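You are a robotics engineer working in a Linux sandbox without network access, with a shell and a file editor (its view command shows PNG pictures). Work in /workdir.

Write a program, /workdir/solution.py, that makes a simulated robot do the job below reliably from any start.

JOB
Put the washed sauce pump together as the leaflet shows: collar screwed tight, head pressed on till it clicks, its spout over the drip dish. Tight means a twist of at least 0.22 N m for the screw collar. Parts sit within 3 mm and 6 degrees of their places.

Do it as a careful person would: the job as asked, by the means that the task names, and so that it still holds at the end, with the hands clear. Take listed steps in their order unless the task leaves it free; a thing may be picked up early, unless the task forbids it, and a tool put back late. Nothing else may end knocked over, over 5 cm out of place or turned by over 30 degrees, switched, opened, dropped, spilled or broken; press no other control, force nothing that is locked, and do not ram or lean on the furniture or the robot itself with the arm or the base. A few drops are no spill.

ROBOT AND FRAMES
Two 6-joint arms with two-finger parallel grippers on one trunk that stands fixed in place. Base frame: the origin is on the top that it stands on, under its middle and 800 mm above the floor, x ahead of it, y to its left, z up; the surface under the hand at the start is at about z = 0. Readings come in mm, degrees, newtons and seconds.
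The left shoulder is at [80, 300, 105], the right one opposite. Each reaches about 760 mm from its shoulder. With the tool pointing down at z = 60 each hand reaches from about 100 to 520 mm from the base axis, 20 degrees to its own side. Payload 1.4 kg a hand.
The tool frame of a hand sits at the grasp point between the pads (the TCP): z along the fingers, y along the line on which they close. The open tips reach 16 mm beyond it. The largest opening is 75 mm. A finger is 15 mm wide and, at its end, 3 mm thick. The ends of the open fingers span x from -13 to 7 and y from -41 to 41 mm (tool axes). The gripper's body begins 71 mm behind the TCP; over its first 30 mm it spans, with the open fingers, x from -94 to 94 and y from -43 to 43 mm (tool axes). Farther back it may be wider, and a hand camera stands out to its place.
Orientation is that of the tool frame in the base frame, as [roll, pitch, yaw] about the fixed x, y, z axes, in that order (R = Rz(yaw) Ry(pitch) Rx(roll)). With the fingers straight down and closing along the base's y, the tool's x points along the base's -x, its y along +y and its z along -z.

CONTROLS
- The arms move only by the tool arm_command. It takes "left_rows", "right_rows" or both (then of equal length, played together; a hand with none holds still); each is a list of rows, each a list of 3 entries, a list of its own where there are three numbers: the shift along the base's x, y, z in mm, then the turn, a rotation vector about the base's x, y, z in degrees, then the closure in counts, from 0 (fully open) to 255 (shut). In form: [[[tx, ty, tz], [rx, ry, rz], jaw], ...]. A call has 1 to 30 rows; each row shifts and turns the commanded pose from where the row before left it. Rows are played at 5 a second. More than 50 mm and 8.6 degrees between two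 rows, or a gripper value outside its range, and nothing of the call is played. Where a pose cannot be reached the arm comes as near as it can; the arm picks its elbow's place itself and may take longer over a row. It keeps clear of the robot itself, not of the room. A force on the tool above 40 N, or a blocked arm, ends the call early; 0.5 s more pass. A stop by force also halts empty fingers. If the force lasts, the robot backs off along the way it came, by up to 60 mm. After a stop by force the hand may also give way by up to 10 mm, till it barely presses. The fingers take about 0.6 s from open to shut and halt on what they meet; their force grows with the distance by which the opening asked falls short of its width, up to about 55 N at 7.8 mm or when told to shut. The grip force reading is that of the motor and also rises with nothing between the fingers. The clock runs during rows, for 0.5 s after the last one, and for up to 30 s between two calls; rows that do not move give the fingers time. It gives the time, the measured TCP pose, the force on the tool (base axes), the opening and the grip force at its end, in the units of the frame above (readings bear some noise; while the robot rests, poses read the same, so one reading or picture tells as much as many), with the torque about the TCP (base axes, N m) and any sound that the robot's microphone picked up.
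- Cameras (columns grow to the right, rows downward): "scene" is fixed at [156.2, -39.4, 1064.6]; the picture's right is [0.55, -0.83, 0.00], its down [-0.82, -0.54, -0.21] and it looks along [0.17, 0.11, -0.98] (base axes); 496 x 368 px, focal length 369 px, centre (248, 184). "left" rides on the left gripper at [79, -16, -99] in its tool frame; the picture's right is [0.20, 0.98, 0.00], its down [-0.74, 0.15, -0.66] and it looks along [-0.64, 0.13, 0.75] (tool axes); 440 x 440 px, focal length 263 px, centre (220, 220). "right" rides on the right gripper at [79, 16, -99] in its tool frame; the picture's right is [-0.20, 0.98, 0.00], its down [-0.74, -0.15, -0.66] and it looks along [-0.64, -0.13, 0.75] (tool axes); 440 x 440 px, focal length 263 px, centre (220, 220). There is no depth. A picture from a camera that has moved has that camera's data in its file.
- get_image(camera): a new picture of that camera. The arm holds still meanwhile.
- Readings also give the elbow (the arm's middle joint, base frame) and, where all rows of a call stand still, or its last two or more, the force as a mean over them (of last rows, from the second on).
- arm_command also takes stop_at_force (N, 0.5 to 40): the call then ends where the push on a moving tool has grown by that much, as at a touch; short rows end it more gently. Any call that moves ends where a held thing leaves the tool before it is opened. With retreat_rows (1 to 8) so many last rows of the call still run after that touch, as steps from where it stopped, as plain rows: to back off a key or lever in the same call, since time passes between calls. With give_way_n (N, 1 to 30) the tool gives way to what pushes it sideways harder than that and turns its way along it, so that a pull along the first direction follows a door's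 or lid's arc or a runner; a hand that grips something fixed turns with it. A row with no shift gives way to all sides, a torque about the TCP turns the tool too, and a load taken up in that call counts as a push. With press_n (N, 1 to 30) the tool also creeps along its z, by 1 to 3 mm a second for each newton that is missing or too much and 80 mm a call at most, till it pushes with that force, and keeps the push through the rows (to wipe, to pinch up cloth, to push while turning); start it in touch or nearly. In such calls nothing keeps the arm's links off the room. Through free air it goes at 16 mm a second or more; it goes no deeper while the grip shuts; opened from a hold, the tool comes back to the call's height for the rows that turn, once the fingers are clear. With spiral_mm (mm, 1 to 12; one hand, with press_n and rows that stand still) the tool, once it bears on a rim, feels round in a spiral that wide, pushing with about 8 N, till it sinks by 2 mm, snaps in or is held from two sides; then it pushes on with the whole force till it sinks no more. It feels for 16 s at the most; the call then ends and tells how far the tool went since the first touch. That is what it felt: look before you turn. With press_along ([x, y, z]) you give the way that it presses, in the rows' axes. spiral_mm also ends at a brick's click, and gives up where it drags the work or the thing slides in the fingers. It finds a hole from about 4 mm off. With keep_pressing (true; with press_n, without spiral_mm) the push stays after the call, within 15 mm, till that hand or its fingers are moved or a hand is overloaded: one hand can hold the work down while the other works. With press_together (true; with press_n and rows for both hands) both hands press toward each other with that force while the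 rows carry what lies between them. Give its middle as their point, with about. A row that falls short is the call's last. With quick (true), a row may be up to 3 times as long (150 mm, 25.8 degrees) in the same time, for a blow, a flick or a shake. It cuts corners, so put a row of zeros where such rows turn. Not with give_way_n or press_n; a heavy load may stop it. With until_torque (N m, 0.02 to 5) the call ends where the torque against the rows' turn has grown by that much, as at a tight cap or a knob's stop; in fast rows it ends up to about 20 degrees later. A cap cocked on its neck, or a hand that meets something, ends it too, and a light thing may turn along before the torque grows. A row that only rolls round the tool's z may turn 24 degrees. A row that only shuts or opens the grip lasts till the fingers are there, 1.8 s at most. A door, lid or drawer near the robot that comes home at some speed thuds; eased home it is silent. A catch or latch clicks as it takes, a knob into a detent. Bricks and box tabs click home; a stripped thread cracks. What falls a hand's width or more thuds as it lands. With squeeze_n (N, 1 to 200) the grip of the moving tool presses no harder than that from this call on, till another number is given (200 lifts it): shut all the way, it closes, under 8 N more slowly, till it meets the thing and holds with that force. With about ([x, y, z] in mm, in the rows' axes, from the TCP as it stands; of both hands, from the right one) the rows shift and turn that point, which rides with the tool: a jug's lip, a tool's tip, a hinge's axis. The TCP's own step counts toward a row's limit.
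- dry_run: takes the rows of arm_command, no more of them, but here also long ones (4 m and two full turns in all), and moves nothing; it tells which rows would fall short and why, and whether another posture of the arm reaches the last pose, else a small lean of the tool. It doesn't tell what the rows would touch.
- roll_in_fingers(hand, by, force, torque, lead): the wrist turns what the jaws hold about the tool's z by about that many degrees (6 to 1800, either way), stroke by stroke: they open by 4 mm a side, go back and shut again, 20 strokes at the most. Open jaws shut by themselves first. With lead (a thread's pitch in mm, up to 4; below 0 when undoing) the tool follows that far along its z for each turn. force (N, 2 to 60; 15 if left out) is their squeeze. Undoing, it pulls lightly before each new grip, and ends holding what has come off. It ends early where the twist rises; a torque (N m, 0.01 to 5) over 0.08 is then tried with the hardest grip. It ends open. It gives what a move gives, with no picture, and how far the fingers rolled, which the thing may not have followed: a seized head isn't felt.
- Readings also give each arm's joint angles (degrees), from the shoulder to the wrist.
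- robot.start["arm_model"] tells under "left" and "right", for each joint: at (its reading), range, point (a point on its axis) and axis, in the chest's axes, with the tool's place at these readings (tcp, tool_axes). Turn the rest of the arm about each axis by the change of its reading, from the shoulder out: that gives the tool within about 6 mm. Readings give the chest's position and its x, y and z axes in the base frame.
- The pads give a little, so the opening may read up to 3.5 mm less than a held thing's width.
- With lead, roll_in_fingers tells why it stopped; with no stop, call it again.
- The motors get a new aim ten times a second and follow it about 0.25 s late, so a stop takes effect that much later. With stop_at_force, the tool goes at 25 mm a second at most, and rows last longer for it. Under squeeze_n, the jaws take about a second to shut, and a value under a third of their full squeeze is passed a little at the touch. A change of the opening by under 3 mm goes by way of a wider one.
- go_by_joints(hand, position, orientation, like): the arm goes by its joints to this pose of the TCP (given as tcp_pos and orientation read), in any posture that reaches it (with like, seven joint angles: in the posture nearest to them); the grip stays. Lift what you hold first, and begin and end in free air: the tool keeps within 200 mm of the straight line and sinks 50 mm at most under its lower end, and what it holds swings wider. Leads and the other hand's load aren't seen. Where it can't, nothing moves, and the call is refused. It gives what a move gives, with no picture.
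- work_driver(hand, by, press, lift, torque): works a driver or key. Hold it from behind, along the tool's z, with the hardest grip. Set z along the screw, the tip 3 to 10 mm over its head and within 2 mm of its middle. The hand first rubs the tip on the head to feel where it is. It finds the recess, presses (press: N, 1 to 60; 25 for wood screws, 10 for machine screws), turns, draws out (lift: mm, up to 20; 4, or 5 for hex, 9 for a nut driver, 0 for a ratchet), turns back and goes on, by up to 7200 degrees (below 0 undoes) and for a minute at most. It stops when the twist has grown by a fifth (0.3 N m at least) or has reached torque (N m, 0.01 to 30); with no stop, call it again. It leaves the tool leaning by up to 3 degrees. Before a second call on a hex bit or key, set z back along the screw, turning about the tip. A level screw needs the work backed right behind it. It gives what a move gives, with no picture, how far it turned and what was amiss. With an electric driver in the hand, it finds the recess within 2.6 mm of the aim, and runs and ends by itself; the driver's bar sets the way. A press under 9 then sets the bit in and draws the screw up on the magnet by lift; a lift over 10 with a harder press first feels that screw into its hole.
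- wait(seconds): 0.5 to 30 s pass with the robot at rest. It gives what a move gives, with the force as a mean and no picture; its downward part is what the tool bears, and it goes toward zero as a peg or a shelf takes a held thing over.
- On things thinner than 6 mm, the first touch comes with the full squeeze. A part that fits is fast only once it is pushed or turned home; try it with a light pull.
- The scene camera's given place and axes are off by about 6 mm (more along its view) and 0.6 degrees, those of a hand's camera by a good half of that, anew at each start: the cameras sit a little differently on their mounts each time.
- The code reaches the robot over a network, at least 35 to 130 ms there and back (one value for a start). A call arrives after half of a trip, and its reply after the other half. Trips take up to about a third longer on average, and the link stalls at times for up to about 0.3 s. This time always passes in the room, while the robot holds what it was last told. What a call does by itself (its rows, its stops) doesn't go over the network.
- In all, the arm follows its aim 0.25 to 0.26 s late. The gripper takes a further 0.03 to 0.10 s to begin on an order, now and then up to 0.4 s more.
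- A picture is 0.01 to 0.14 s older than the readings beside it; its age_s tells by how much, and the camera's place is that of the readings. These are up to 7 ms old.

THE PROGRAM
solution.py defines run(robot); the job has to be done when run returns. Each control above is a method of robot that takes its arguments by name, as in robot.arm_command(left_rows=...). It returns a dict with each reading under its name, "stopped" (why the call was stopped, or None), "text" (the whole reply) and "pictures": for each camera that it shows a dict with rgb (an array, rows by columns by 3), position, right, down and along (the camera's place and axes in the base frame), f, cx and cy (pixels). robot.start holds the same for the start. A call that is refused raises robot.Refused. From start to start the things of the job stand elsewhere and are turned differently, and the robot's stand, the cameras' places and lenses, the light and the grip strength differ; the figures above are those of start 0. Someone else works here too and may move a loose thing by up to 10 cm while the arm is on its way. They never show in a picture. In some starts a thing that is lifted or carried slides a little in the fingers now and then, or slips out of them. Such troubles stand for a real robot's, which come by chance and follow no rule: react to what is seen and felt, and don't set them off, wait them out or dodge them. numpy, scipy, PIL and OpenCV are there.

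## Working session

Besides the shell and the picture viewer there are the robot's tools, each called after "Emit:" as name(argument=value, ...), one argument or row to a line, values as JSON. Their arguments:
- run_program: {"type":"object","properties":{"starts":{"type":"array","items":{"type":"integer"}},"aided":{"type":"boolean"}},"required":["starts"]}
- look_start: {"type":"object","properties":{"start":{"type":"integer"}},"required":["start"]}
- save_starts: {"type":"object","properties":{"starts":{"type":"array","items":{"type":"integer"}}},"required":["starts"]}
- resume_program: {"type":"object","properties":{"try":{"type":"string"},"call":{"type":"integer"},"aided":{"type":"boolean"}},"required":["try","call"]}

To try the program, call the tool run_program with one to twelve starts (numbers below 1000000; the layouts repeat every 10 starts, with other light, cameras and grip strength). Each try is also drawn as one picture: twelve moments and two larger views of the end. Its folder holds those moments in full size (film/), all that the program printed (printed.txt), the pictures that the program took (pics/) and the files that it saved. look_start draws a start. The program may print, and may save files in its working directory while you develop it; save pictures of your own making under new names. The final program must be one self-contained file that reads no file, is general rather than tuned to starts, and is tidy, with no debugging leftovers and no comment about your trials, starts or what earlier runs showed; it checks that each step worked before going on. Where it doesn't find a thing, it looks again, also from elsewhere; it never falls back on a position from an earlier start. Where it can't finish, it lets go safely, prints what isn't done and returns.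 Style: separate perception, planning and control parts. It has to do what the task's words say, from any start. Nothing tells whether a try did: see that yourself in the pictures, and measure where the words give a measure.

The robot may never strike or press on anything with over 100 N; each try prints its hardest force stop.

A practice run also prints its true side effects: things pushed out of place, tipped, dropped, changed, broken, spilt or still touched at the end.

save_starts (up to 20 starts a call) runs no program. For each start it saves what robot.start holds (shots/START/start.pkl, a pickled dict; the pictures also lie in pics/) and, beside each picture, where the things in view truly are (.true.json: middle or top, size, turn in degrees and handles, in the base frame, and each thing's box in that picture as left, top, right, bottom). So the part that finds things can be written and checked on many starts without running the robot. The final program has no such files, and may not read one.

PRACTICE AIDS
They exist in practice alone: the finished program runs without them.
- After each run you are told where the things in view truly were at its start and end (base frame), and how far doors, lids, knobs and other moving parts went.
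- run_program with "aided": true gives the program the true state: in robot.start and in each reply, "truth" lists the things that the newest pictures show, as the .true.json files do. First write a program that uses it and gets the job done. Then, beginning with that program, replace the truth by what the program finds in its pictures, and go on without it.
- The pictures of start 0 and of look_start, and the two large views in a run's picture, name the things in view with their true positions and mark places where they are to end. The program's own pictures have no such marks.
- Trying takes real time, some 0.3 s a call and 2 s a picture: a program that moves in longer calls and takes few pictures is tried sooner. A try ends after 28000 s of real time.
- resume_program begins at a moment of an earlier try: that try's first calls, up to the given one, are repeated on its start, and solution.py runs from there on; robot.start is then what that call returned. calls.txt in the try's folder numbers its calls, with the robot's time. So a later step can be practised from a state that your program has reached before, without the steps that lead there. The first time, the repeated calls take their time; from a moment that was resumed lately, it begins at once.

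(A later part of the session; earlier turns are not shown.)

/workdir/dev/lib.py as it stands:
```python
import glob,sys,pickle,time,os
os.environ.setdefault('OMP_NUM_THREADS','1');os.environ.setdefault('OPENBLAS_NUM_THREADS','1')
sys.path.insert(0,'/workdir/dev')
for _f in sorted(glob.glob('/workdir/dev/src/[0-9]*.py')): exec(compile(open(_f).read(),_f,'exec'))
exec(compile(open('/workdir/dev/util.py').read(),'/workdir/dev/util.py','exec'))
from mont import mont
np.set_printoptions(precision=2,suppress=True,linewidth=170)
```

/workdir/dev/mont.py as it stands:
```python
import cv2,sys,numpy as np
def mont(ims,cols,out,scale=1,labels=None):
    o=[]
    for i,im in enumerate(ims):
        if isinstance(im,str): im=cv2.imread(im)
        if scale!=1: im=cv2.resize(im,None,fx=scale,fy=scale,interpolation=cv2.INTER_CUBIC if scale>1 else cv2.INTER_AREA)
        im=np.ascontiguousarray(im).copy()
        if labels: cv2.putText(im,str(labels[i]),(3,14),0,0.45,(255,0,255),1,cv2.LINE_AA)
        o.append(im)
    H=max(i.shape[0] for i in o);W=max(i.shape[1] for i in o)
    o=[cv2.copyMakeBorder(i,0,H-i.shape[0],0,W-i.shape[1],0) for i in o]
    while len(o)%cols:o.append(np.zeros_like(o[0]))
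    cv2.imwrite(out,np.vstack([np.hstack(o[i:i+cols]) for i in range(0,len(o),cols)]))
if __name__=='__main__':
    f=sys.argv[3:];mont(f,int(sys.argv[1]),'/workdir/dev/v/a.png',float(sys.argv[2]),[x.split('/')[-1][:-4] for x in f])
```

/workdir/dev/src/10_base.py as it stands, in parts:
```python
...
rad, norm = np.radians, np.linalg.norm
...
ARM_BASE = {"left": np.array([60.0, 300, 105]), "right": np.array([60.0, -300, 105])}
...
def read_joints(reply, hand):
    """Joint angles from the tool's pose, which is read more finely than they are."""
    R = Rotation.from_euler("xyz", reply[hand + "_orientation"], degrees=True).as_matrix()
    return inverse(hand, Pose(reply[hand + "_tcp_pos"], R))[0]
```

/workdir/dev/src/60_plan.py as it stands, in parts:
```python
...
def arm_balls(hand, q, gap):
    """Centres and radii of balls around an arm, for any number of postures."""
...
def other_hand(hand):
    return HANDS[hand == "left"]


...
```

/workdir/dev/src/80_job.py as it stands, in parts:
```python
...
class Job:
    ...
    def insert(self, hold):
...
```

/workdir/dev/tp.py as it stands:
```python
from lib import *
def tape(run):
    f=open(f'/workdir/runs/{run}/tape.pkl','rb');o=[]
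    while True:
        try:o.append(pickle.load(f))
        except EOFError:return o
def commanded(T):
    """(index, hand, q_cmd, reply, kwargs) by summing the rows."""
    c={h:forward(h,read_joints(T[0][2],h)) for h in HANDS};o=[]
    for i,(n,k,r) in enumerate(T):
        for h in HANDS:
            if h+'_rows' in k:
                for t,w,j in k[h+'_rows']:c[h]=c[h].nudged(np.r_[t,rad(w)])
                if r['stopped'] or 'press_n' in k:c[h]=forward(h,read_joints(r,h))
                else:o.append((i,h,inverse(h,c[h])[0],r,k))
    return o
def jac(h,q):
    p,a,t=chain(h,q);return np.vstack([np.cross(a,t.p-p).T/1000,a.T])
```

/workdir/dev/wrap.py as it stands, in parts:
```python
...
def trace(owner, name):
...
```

View /workdir/dev/v/a.png

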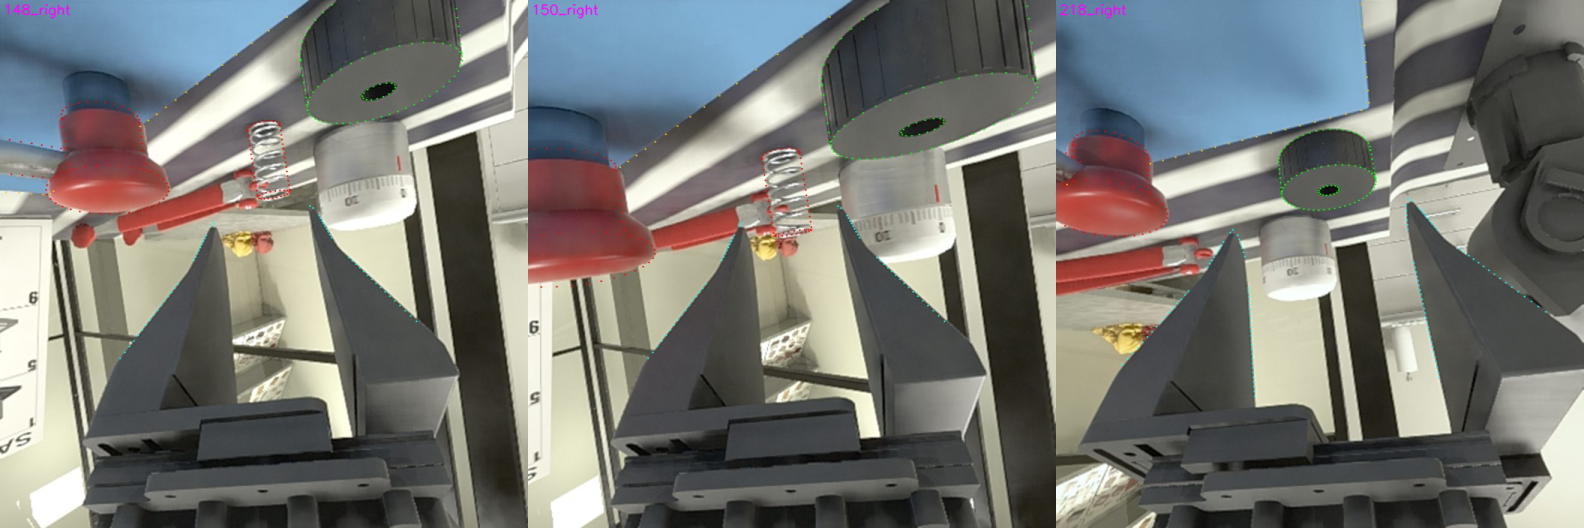

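```bash
cd /workdir/dev; python3 - <<'E'
from tp import *
for s in (23,27,28,29):
    T=tape('010_start%d'%s)
    for i,(n,k,r) in enumerate(T):
        if n=='arm_command':
            ex={a:r[a] for a in r if 'reach' in a or a=='heard' or ('stopped ' in a and 'torque' not in r[a])}
            if ex: print(s,i,len(k.get('right_rows',k.get('left_rows'))),str(ex)[:300])
E
```

```text
23 167 6 {'heard': 'thud'}
23 401 10 {'stopped in row 10 (right hand)': 'the arm was blocked; the commanded pose is now the measured one'}
27 408 10 {'heard': 'snap'}
28 144 6 {'heard': 'thud'}
28 219 14 {'right hand out of reach, approached as far as the arm can': 'row 3 (row 3: the arm would meet the other arm; short by 6.0 mm and 0.0 degrees)'}
28 221 14 {'right hand out of reach, approached as far as the arm can': 'row 1 (row 1: the arm would meet the other arm; short by 6.0 mm and 1.0 degrees)'}
28 222 23 {'right hand out of reach, approached as far as the arm can': 'row 1 (row 1: the arm would meet the other arm; short by 5.0 mm and 1.0 degrees)'}
28 223 23 {'right hand out of reach, approached as far as the arm can': 'row 3 (row 3: the arm would meet the other arm; short by 8.0 mm and 1.0 degrees)'}
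28 227 30 {'right hand out of reach, approached as far as the arm can': 'row 6 (row 6: joint 4 at its end (1 is at the shoulder); short by 9.0 mm and 1.0 degrees)'}
28 232 25 {'right hand out of reach, approached as far as the arm can': 'row 3 (row 3: joint 4 at its end (1 is at the shoulder); short by 21.0 mm and 4.0 degrees)'}
28 234 8 {'right hand out of reach, approached as far as the arm can': 'row 2 (row 2: joint 4 at its end (1 is at the shoulder); short by 4.0 mm and 6.0 degrees)'}
28 238 19 {'right hand out of reach, approached as far as the arm can': 'row 15 (row 15: joint 6 at its end (1 is at the shoulder); short by 6.0 mm and 7.0 degrees)'}
28 247 30 {'right hand out of reach, approached as far as the arm can': 'row 24 (row 24: the arm would meet the other arm; short by 6.0 mm and 1.0 degrees)'}
28 248 11 {'right hand out of reach, approached as far as the arm can': 'row 1 (row 1: the arm would meet the other arm; short by 4.0 mm and 1.0 degrees)'}
28 249 11 {'right hand out of reach, approached as far as the arm can': 'row 1 (row 1: the arm would meet the other arm; short by 4.0 mm and 1.0 degrees)'}
28 274 10 {'left hand out of reach, approached as far as the arm can': "row 3 (row 3: the arm would meet the robot's body; short by 4.0 mm and 1.0 degrees)"}
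28 275 12 {'left hand out of reach, approached as far as the arm can': "row 2 (row 2: the arm would meet the robot's body; short by 4.0 mm and 1.0 degrees)"}
28 276 12 {'left hand out of reach, approached as far as the arm can': "row 2 (row 2: the arm would meet the robot's body; short by 4.0 mm and 1.0 degrees)"}
28 280 26 {'left hand out of reach, approached as far as the arm can': 'row 19 (row 19: joint 4 at its end (1 is at the shoulder); short by 8.0 mm and 1.0 degrees)'}
28 281 10 {'right hand out of reach, approached as far as the arm can': 'row 4 (row 4: joint 4 at its end (1 is at the shoulder); short by 23.0 mm and 7.0 degrees)'}
```

```bash
cd /workdir/dev; cat > t.sh <<'E'
# t.sh RUN_START from to [width]
awk -v a=$2 -v b=$3 '$1>=a && $1<=b' /workdir/runs/$1/trace.txt | grep -v "truth\|-> release\|plan_view\|-> bring\|-> post_\| post_obs" | sed 's/^ *\([0-9]*\) *[0-9]* */\1 /; s/ T ([^)]*)//' | cut -c1-${4:-150}
E
sh t.sh 010_start28 269 276; python3 - <<'E'
from tp import *
T=tape('010_start28')
for i,h in ((219,'right'),(223,'right'),(247,'right'),(274,'left'),(276,'left')):
    r=T[i][2];q=read_joints(r,h);p,rd=arm_balls(h,q,75);o=other_hand(h)
    d=norm(p[:,:2]-ARM_BASE[o][:2],axis=1)-rd;j=d.argmin();m=norm(p[:,:2]-(30,0),axis=1)-rd;k=m.argmin()
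    po,ro=arm_balls(o,read_joints(r,o),75);dd=cdist(p,po)-rd[:,None]-ro
    print(i,np.degrees(q),'to base axis',d[j].round(),j,p[j],'mast axis',m[k].round(),k,p[k],'other',dd.min().round())
E
```

```text
269 . r 25 at (250.4 -435.9 301.5) lag (-14.3 -27.2 25.9) (1.1 -0.6 0.8) F (-1.0 -0.3 -2.7) gap 73.8 0.1   
270 . l 11 at (155.5 259.1 116.2) lag (-0.2 -0.6 5.1) (-0.0 -0.1 -0.2) F (0.9 -0.9 0.9) gap 74.6 0.1   
271 look l boar:0.82/57 head:NO coll:0.90/102
272 . l 14 at (174.5 263.2 88.0) lag (-0.5 0.4 3.8) (0.0 -0.3 -0.1) F (-0.4 0.0 0.2) gap 74.6 0.0   
273 look l boar:0.76/29 head:NO coll:0.80/101
274 . l 10 at (178.8 262.8 80.6) lag (-9.0 -1.9 14.4) (-0.2 -0.3 -0.3) F (0.1 -0.6 0.5) gap 74.6 0.1   
275 . l 12 at (179.0 263.3 79.0) lag (-17.8 -3.3 27.2) (-0.1 -0.2 -0.2) F (-0.5 -1.9 1.2) gap 74.6 0.2   
276 . l 12 at (179.0 262.8 77.9) lag (-26.6 -5.2 38.9) (-0.1 -0.2 -0.3) F (0.2 0.4 1.4) gap 74.6 0.1   
219 [ 71.07  40.12 -31.11  51.44  10.81 -12.2 ] to base axis 113.0 32 [175.58 220.8  209.78] mast axis 78.0 46 [140.97 -63.94 353.2 ] other -16.0
223 [ 70.99  40.43 -31.14  50.73  10.74 -12.21] to base axis 113.0 32 [177.02 222.62 208.19] mast axis 78.0 46 [141.7  -62.79 351.98] other -16.0
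247 [ 71.81  43.84 -31.03  47.15  11.74 -11.35] to base axis 102.0 32 [172.58 236.49 183.5 ] mast axis 73.0 46 [142.8  -48.03 337.7 ] other -21.0
274 [-39.38 -58.28  57.69  64.46  24.65 -41.93] to base axis 475.0 53 [164.54 214.18 270.71] mast axis 203.0 53 [164.54 214.18 270.71] other 392.0
276 [-39.21 -58.31  58.29  63.93  24.54 -41.73] to base axis 475.0 53 [165.19 214.17 268.07] mast axis 203.0 53 [165.19 214.17 268.07] other 393.0
```

View /workdir/runs/010_start28/film/10_582s.png

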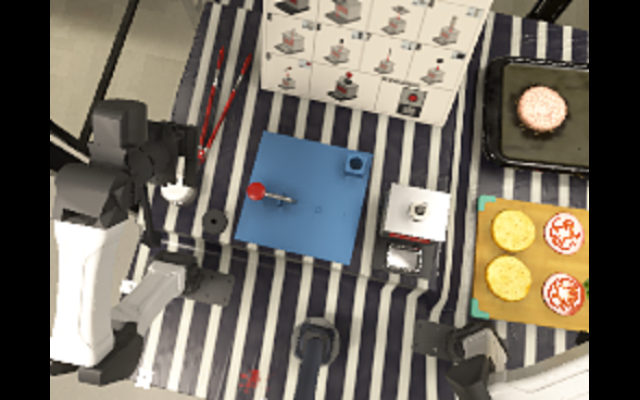

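```bash
cd /workdir/dev; sh t.sh 010_start29 181 213 | grep "look\|->" | cut -c1-130; cd ../runs/010_start29; python3 - <<'E'
import cv2,sys,glob
sys.path.insert(0,'/workdir/dev')
from mont import mont
f=[x for x in sorted(glob.glob('ov/*.jpg')) if 183<=int(x[3:6])<=203];print(f)
f=[f[i] for i in (0,1,2,5,6,8)]
mont([cv2.imread(x)[0:500,190:690] for x in f],3,'/workdir/dev/v/a.png',1.0,f)
E
```

```text
182 look r boar:0.89/81 lid:1.00/43 head:NO pist:0.70/99 coll:0.70/56 spri:0.86/64
184 look r boar:0.88/66 stan:NO head:NO pist:0.71/86 coll:0.79/48 spri:0.69/64
190 look r boar:0.94/100 head:0.54/100 pist:0.79/24 coll:0.93/15 spri:0.71/34~(1.3 -0.1 -0.1 0.5)
193 look r boar:0.91/98 lid:0.76/140 barr:0.94/64 pist:0.76/102 spri:NO
194 look l boar:0.92/85 lid:0.83/133 stan:0.81/43~(1.8 9.6 -0.5 1.4) barr:NO pist:0.84/104 spri:NO
196 look r boar:0.98/81 lid:NO stan:NO barr:NO pist:0.72/102 spri:NO
197 look l boar:0.94/84 lid:NO stan:0.88/33 barr:NO pist:0.86/104 spri:0.62/24
197 -> align None spring@(0.6 0.1 74.0)(-0.2 -0.2)-0 
200 -> sink False spring@(1.0 0.9 68.6)(2.2 -1.1)0 
201 look r boar:0.93/70 lid:NO stan:NO barr:NO pist:0.75/102 spri:NO
202 look l boar:0.94/84 lid:NO stan:0.88/33 barr:NO pist:0.81/104 spri:NO
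205 look r boar:0.93/81 lid:NO stan:NO barr:NO pist:0.74/102 spri:NO
206 look l boar:0.94/84 lid:NO stan:0.91/32 barr:NO pist:0.80/104 spri:NO
207 -> align None spring@(-0.2 0.5 74.8)(0.1 0.0)-0 
210 -> sink False spring@(1.2 1.7 68.5)(2.3 -1.3)0 
213 -> circle False spring@(1.8 5.4 69.0)(2.7 -0.9)0 
['ov/184_right.jpg', 'ov/190_right.jpg', 'ov/193_right.jpg', 'ov/194_left.jpg', 'ov/196_right.jpg', 'ov/197_left.jpg', 'ov/201_right.jpg', 'ov/202_left.jpg']Traceback (most recent call last):
  File "<stdin>", line 5, in <module>
IndexError: list index out of range
```

View /workdir/dev/v/a.png

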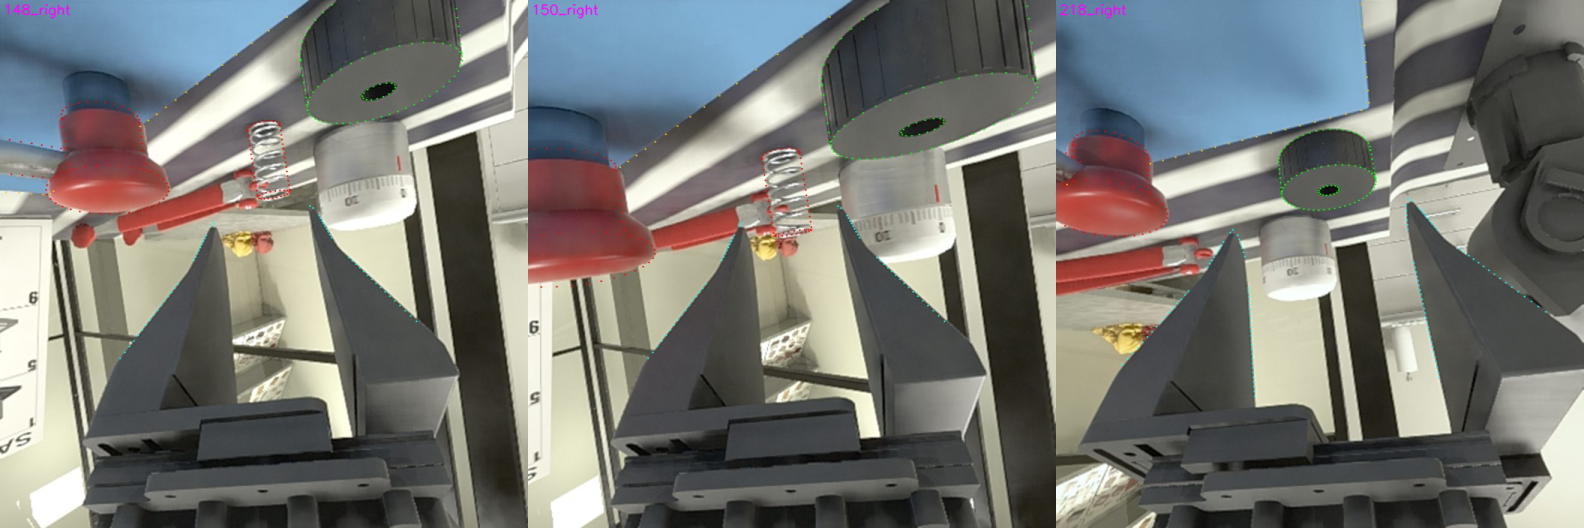

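```bash
cd /workdir/dev; cat > ov.py <<'E'
import cv2,sys,glob
from mont import mont
# ov.py RUN cols scale x0,y0,x1,y1 n n n
r=sys.argv[1];x0,y0,x1,y1=map(int,sys.argv[4].split(','))
f=[glob.glob('/workdir/runs/%s/ov/%03d_*.jpg'%(r,int(n)))[0] for n in sys.argv[5:]]
mont([cv2.imread(x)[y0:y1,x0:x1] for x in f],int(sys.argv[2]),'/workdir/dev/v/a.png',float(sys.argv[3]),[x.split('/')[-1][:-4] for x in f])
E
rm v/a.png; python3 ov.py 010_start29 3 0.85 140,0,740,480 184 190 193 194 196 201
```

```text
(no output)
```

View /workdir/dev/v/a.png

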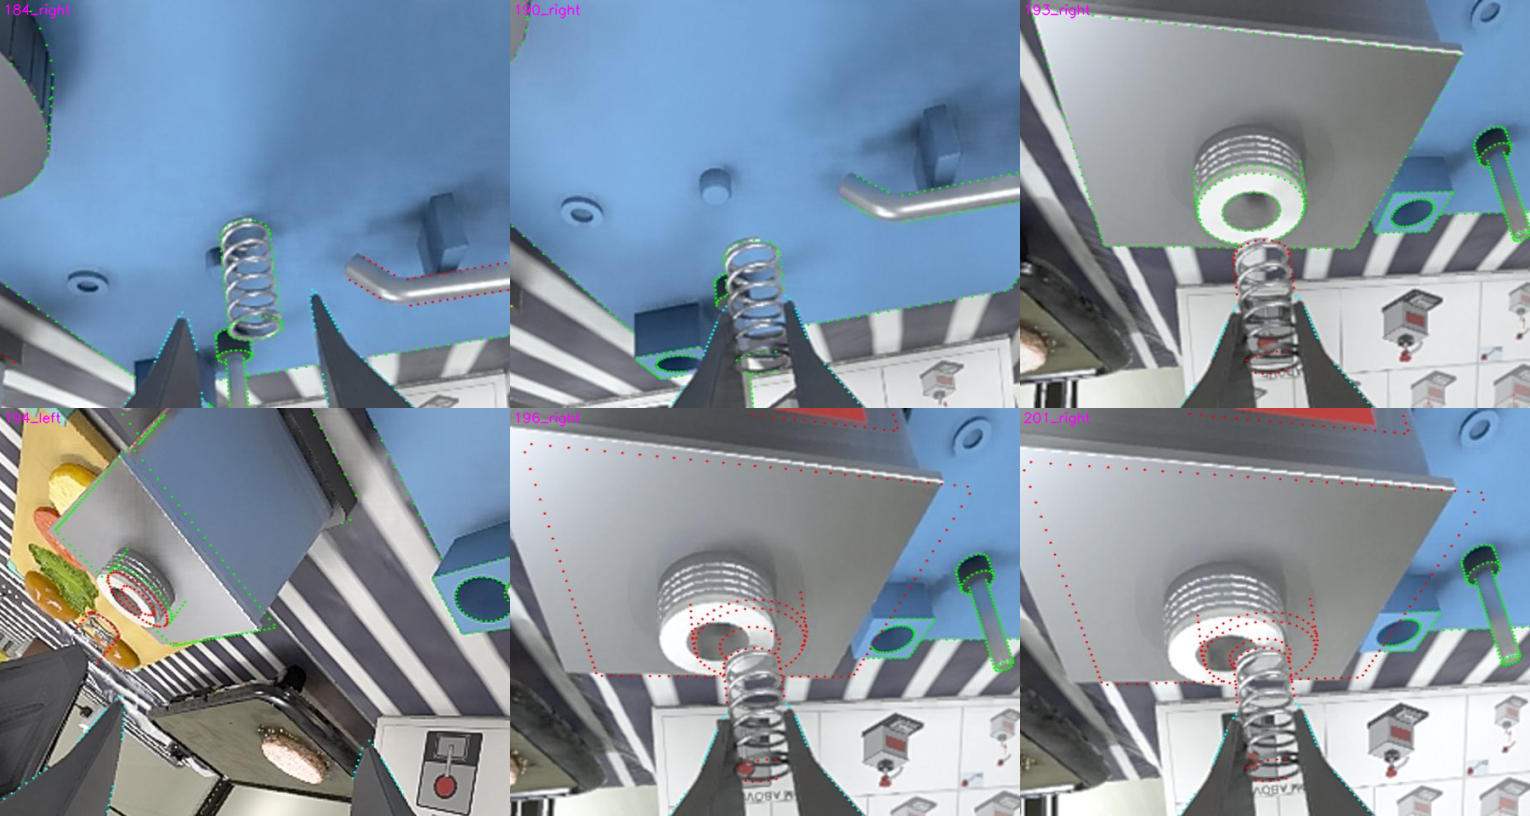

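```bash
cd /workdir/dev; echo 27; sh t.sh 010_start27 100 107 | grep look; echo 29lid; sh t.sh 010_start29 98 128 130| grep "look\|-> sink\|-> align"; echo 29collar;  sh t.sh 010_start29 320 329 130 | grep "look\|-> sink\|-> check"; sh t.sh 010_start29 330 505 130 | grep "look" | awk 'NR%3==1'; awk '$1>=395 && $1<=412' ../runs/010_start29/trace.txt | grep " \. r" | cut -c1-175 | sed 's/at ([^)]*)//'
```

```text
27
100 look r lid:0.83/150 head:0.62/55
103 look r stan:0.74/121~(0.9 0.9 -0.5 0.5) lid:0.87/150
104 look l stan:NO lid:0.74/106 dish:0.87/15
106 look r stan:NO lid:0.89/151
107 look l stan:NO lid:0.84/105 dish:0.94/18
29lid
98 look l stan:0.63/78 lid:0.97/148 dish:0.65/71
99 look r boar:0.71/58 stan:0.53/264 lid:0.70/93 head:NO barr:NO dish:NO pist:0.68/92 coll:0.93/28 spri:NO ball:0.86/22
101 look l stan:0.92/53~(0.1 -2.5 -0.4 1.0) lid:0.94/149~(1.0 0.1 -0.3 2.7) dish:0.59/73
102 look r boar:0.57/61 stan:NO lid:0.89/99 head:NO dish:NO pist:0.72/92 coll:0.97/29 spri:NO ball:0.86/22
105 -> align None lid@(0.3 -0.1 18.7)(-0.1 -0.1)-0 
108 -> sink False lid@(2.3 1.1 7.2)(0.4 -2.2)0 
109 look l stan:0.62/65 lid:0.91/145~(-1.3 -0.2 0.9 3.8) dish:NO
110 look r boar:0.72/58 stan:NO lid:0.85/99~(3.0 -0.1 1.8 0.8) head:NO barr:NO pist:0.63/92 coll:1.00/29 spri:NO ball:0.82/22
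113 look l stan:0.70/69 lid:0.93/150~(-3.1 0.0 -1.9 0.8) dish:NO
114 look r boar:0.63/59 stan:NO head:NO dish:NO pist:0.65/92 coll:1.00/30 spri:NO ball:0.82/22
118 -> align None lid@(-0.6 0.5 16.9)(0.1 0.0)0 
119 -> sink True lid@(-1.0 -0.0 4.7)(0.1 -0.2)0 
122 -> sink False lid@(-0.3 -0.2 3.7)(0.5 -1.1)0 
123 look l stan:0.89/62 lid:0.91/148 dish:0.62/77
124 look r boar:0.68/59 stan:0.72/147~(4.9 3.9 0.4 1.4) lid:0.86/98 head:NO barr:NO dish:NO pist:0.67/92 coll:1.00/31 spri:NO ball
127 look l stan:0.97/31 lid:0.90/193~(-1.4 2.1 -2.4 1.0)
128 look r boar:0.65/57 stan:0.85/98 lid:0.80/161~(-0.0 1.1 0.2 0.6) head:NO barr:NO dish:NO pist:0.72/92 coll:1.00/31 spri:NO bal
29collar
320 look r boar:0.69/67 lid:0.76/131 stan:0.87/45 head:NO barr:0.82/57 coll:0.76/38
322 -> sink True collar@(0.2 -0.4 32.4)(0.1 -0.0)-0 
323 -> sink True collar@(-0.6 0.8 0.4)(0.3 0.4)0 
324 look l lid:0.80/83 stan:0.87/15~(-3.3 2.6 0.5 2.5) pist:0.70/40 coll:0.88/59
325 look r boar:0.74/65 lid:0.85/84 stan:0.93/44~(1.7 -3.5 -0.3 3.0) head:NO coll:0.89/37
328 look l lid:0.90/87 stan:1.00/13~(-1.5 0.7 0.1 1.6) dish:1.00/29 pist:NO coll:0.78/93
329 look r boar:0.72/64 lid:0.85/93 stan:0.95/44~(1.5 -0.8 -0.1 1.4) head:NO pist:0.63/38 coll:0.79/87
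329 -> check_seat None collar 
332 look r boar:0.80/153 lid:0.92/93 stan:NO dish:0.66/38 pist:NO coll:0.81/88~(-0.9 0.8 0.1 0.3)
349 look r lid:0.94/85 stan:1.00/58 coll:0.80/60
367 look r lid:0.89/83 stan:1.00/60 coll:0.84/61
385 look r lid:0.92/79 stan:1.00/63 coll:0.88/64
413 look r boar:NO lid:0.71/77 stan:NO dish:0.66/38 coll:0.80/60
446 look r boar:0.73/64 lid:0.79/76 stan:NO coll:0.75/61
479 look r boar:0.60/45 lid:0.81/75 stan:NO dish:0.84/44 coll:0.82/62
505 look r boar:0.75/138 lid:0.92/88 stan:NO head:NO pist:0.62/47 coll:0.75/93
395  946  . r 1  lag (0.7 0.1 5.8) (0.6 -0.6 -0.4) F (2.4 0.5 5.9) T (-0.13 0.38 0.05) gap 50.6 53.2   
396  947  . r 17  lag (1.5 -11.7 4.8) (-3.6 -1.3 100.3) F (-1.1 -1.1 0.4) T (0.16 0.04 -0.08) gap 50.6 53.5 {'until_torque': 0.3} stopped in row 3 (righ
397  950   . r 10  lag (2.4 5.9 5.9) (1.7 -1.5 1.9) F (-1.4 1.2 0.1) T (-0.01 -0.22 0.04) gap 50.6 52.9   
398  953   . r 10  lag (1.7 7.1 6.4) (1.8 -1.6 2.1) F (-0.2 1.6 2.2) T (0.03 -0.17 0.13) gap 50.6 53.1   
399  955   . r 10  lag (1.3 7.0 6.2) (1.8 -1.6 2.6) F (-0.7 1.3 2.6) T (-0.04 -0.24 0.15) gap 50.6 52.8   
400  958   . r 10  lag (1.4 7.0 6.0) (1.9 -1.9 2.8) F (-1.7 2.3 1.5) T (-0.08 -0.28 0.17) gap 50.6 52.7   
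401  961   . r 10  lag (0.3 -0.2 0.1) (-0.0 -0.2 0.8) F (-1.2 0.7 0.1) T (-0.15 -0.13 0.00) gap 50.6 53.4   
403  963  . r 3  lag (-0.1 -0.7 -0.8) (-0.1 -0.1 0.8) F (1.0 0.0 0.6) T (-0.01 0.02 0.03) gap 74.9 0.0   
404  966  . r 12  lag (0.1 -0.2 -1.4) (-0.4 0.0 0.3) F (-0.5 0.3 0.2) T (0.03 -0.01 0.00) gap 74.9 0.0   
405  968  . r 3  lag (-0.2 0.1 -0.0) (-0.0 0.1 0.1) F (-0.8 -1.5 0.6) T (0.12 -0.11 -0.04) gap 50.6 52.7   
406  969  . r 1  lag (-0.0 -0.4 5.1) (-0.1 -0.3 0.1) F (3.4 1.0 5.0) T (-0.33 0.26 0.13) gap 50.6 52.8   
407  970  . r 17  lag (1.9 -10.4 3.1) (-2.7 -2.7 104.3) F (-2.3 0.2 -0.5) T (0.15 -0.22 -0.33) gap 49.9 50.0 {'until_torque': 0.3} stopped in row 3 (rig
408  973   . r 10  lag (2.0 5.9 5.6) (2.0 -1.8 2.2) F (-2.2 0.6 0.4) T (0.00 -0.27 0.06) gap 49.8 49.8   
409  976   . r 10  lag (1.4 7.3 6.4) (2.0 -1.6 2.1) F (0.7 0.0 1.6) T (0.22 -0.19 0.07) gap 49.8 49.9   
410  978   . r 10  lag (1.9 6.8 6.1) (2.1 -1.7 2.3) F (-2.3 -0.2 0.9) T (0.26 -0.18 0.02) gap 49.8 50.1   
411  981   . r 10  lag (1.7 6.5 6.0) (2.0 -1.9 2.4) F (-0.6 0.2 1.1) T (0.11 -0.24 0.10) gap 49.8 50.0   
412  984   . r 10  lag (0.0 -0.1 0.2) (0.1 -0.4 0.8) F (-1.1 0.5 -0.2) T (0.13 -0.10 -0.06) gap 49.8 49.7   
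```

```bash
cd /workdir/dev; rm v/a.png; python3 - <<'E'
import cv2,glob
from mont import mont
f=[glob.glob('/workdir/runs/010_start%d/ov/%03d_*.jpg'%a)[0] for a in ((27,104),(27,106),(29,99),(29,102),(29,101),(29,413))]
mont([cv2.imread(x)[0:620] for x in f],2,'v/a.png',0.85,[x[-22:-4] for x in f])
E
```

```text
(no output)
```

View /workdir/dev/v/a.png

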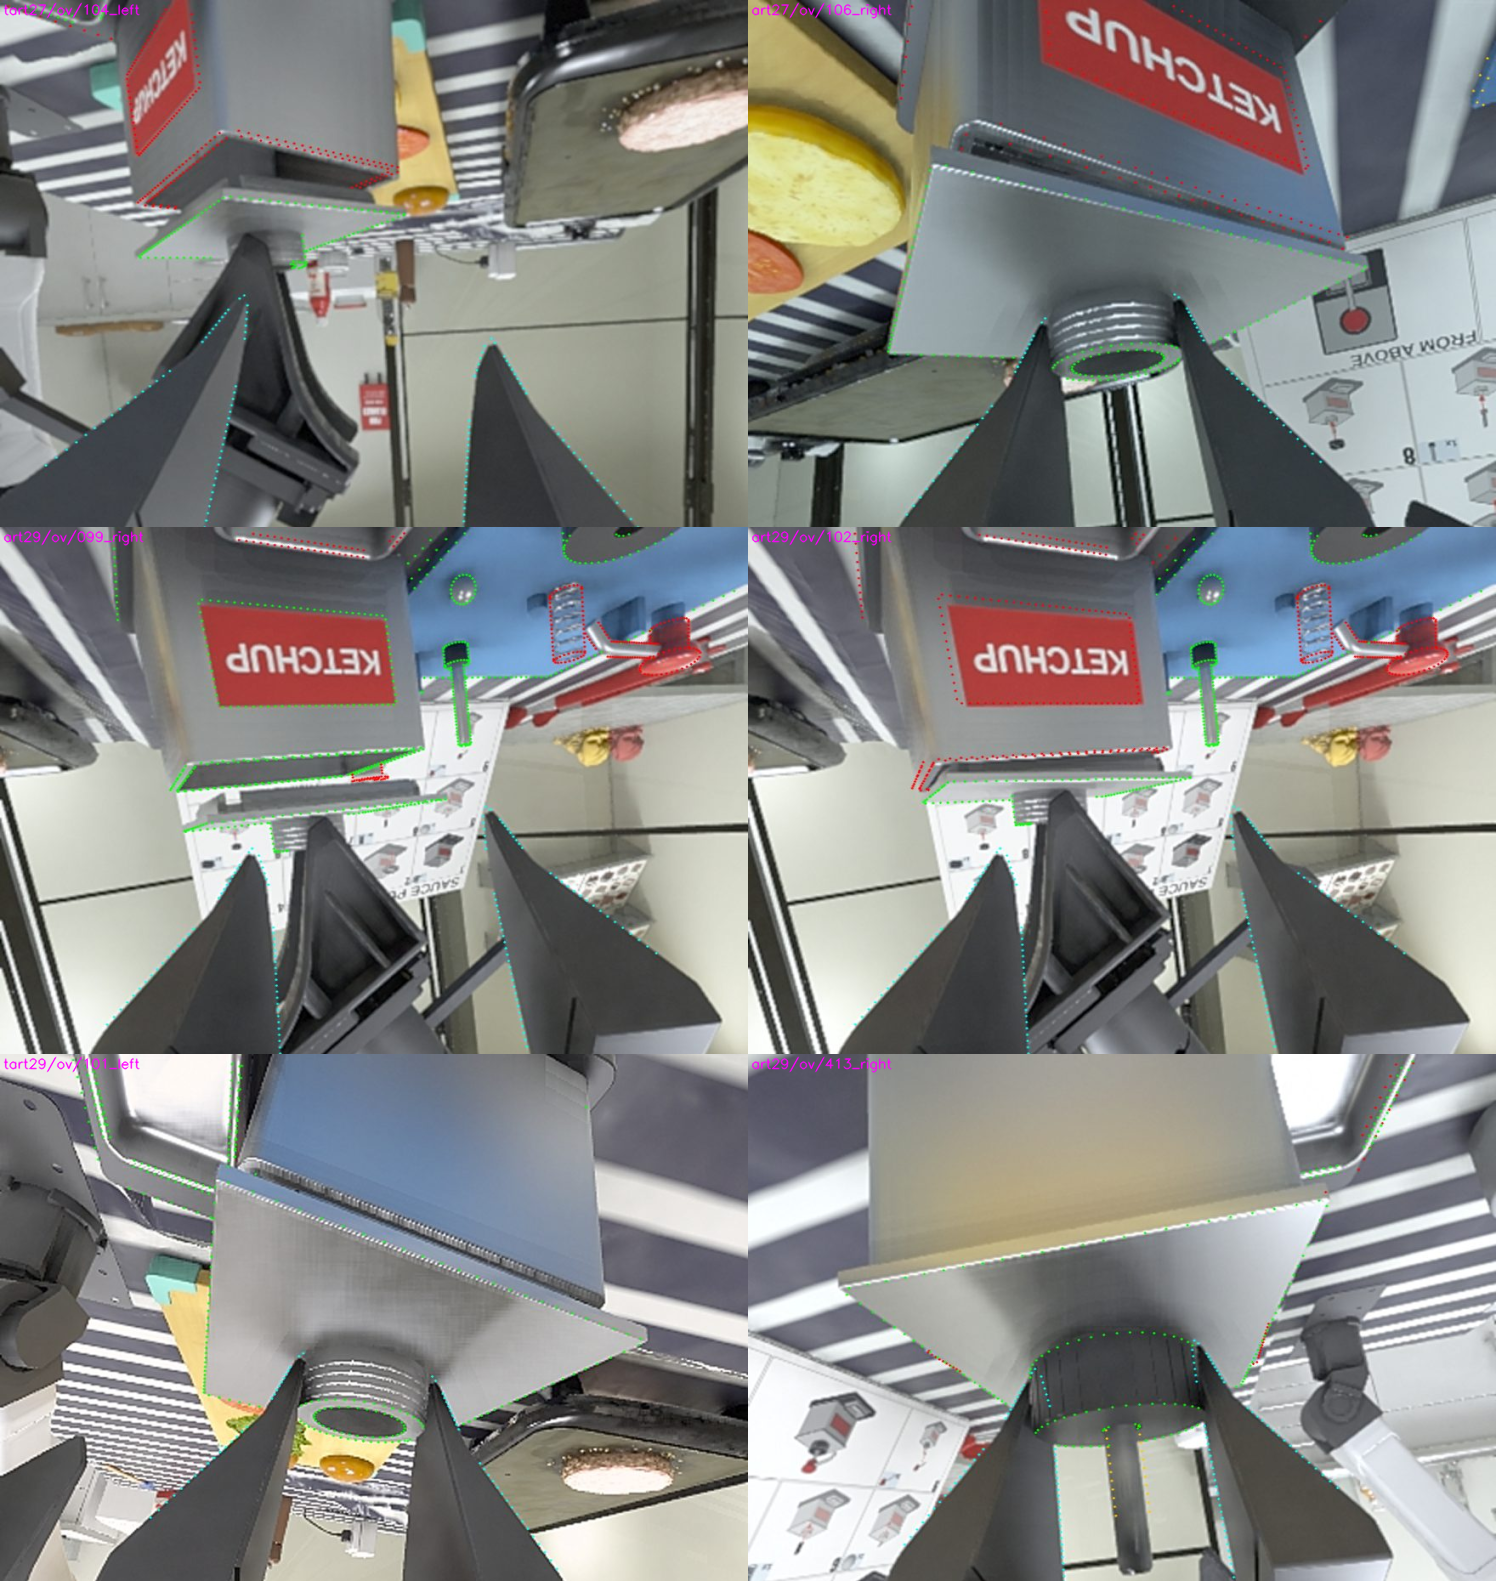

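```bash
cd /workdir/dev; rm v/a.png; python3 - <<'E'
import cv2,glob,numpy as np
from mont import mont
def R(s,n,x0,y0,x1,y1):
    im=cv2.imread(glob.glob('/workdir/runs/010_start%d/raw/%03d_*.png'%(s,n))[0])[y0:y1,x0:x1]
    return (255*(im/255)**.8).astype(np.uint8)[::-1,::-1]
mont([R(29,99,60,0,300,200),R(23,72,120,0,360,200),R(23,73,100,0,340,200),R(27,104,40,0,280,200)],2,'v/a.png',3.2)
E
```

```text
(no output)
```

View /workdir/dev/v/a.png

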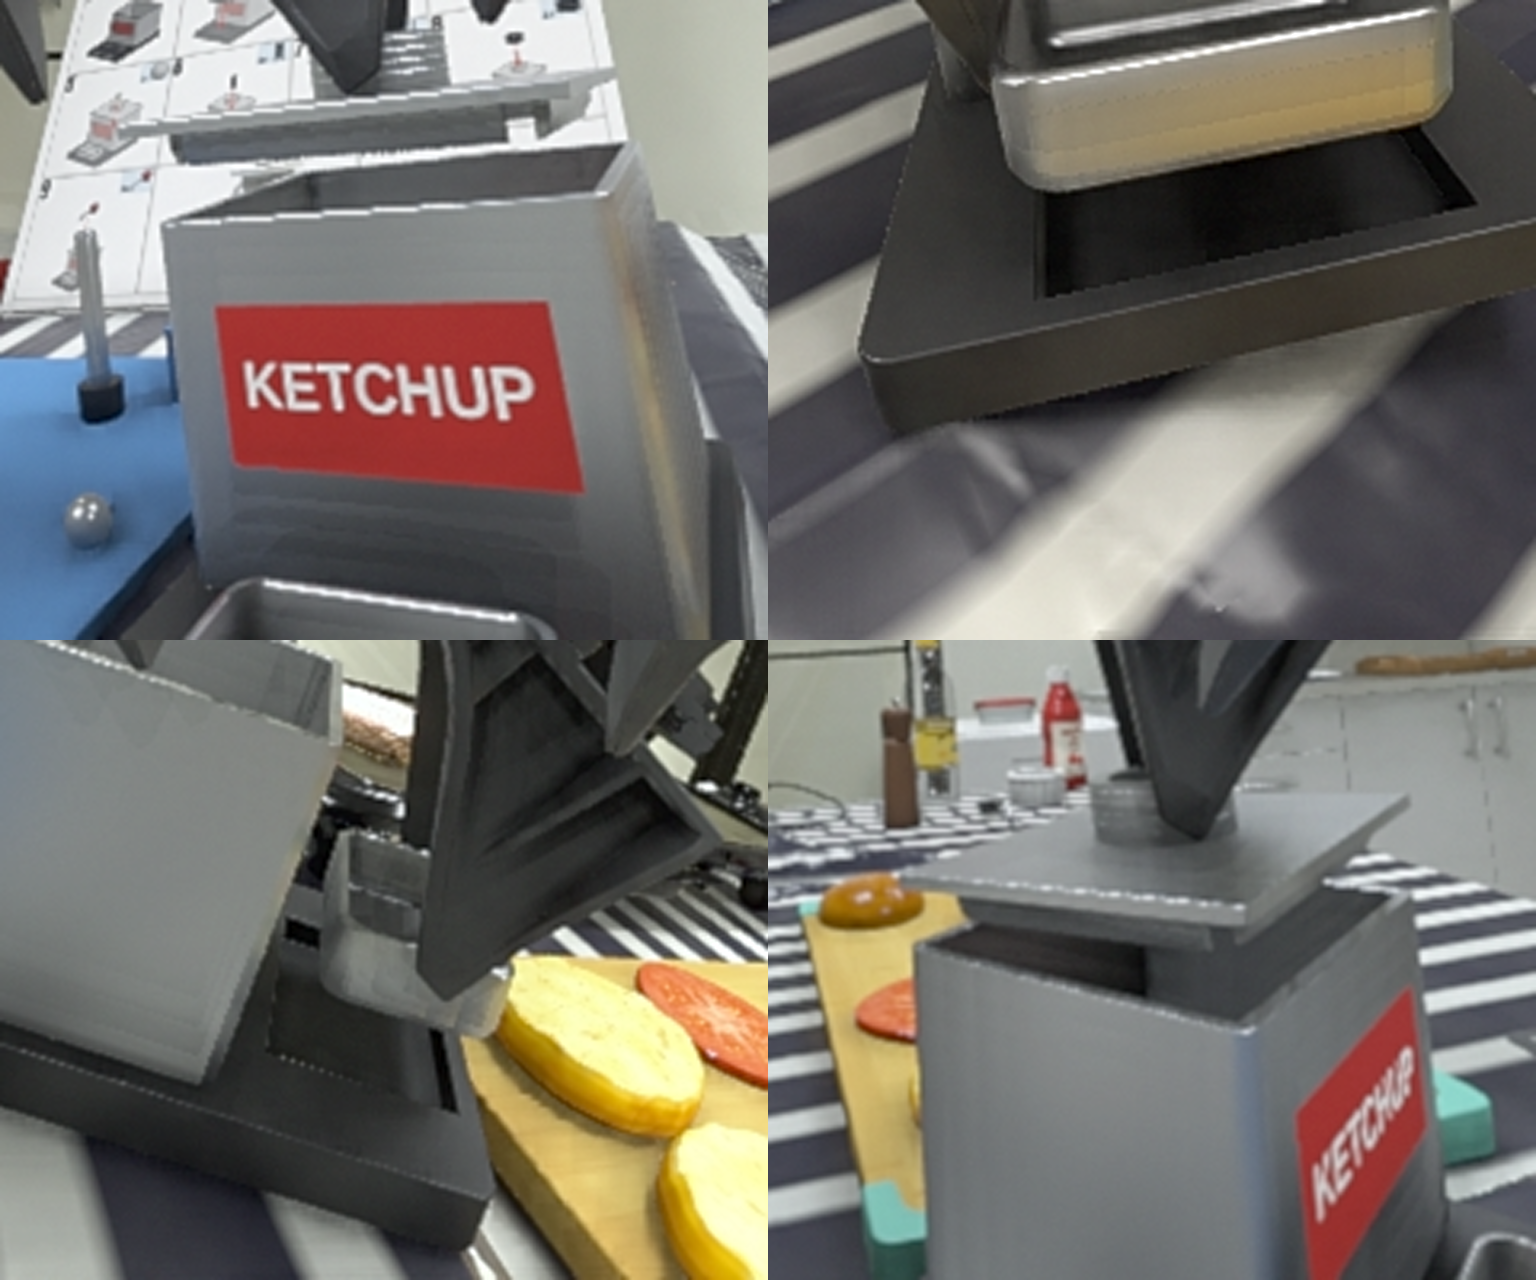

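```bash
cd /workdir/dev; rm v/a.png; python3 - <<'E'
import cv2,glob,numpy as np
from mont import mont
def R(s,n,x0,y0,x1,y1):
    im=cv2.imread(glob.glob('/workdir/runs/010_start%d/raw/%03d_*.png'%(s,n))[0])[y0:y1,x0:x1]
    return (255*(im/255)**.8).astype(np.uint8)[::-1,::-1]
mont([R(29,184,185,115,250,215),R(29,190,185,130,250,230),R(28,150,180,110,245,210),R(28,150,0,110,65,210)[:,:1]],4,'v/a.png',6)
E
```

```text
(no output)
```

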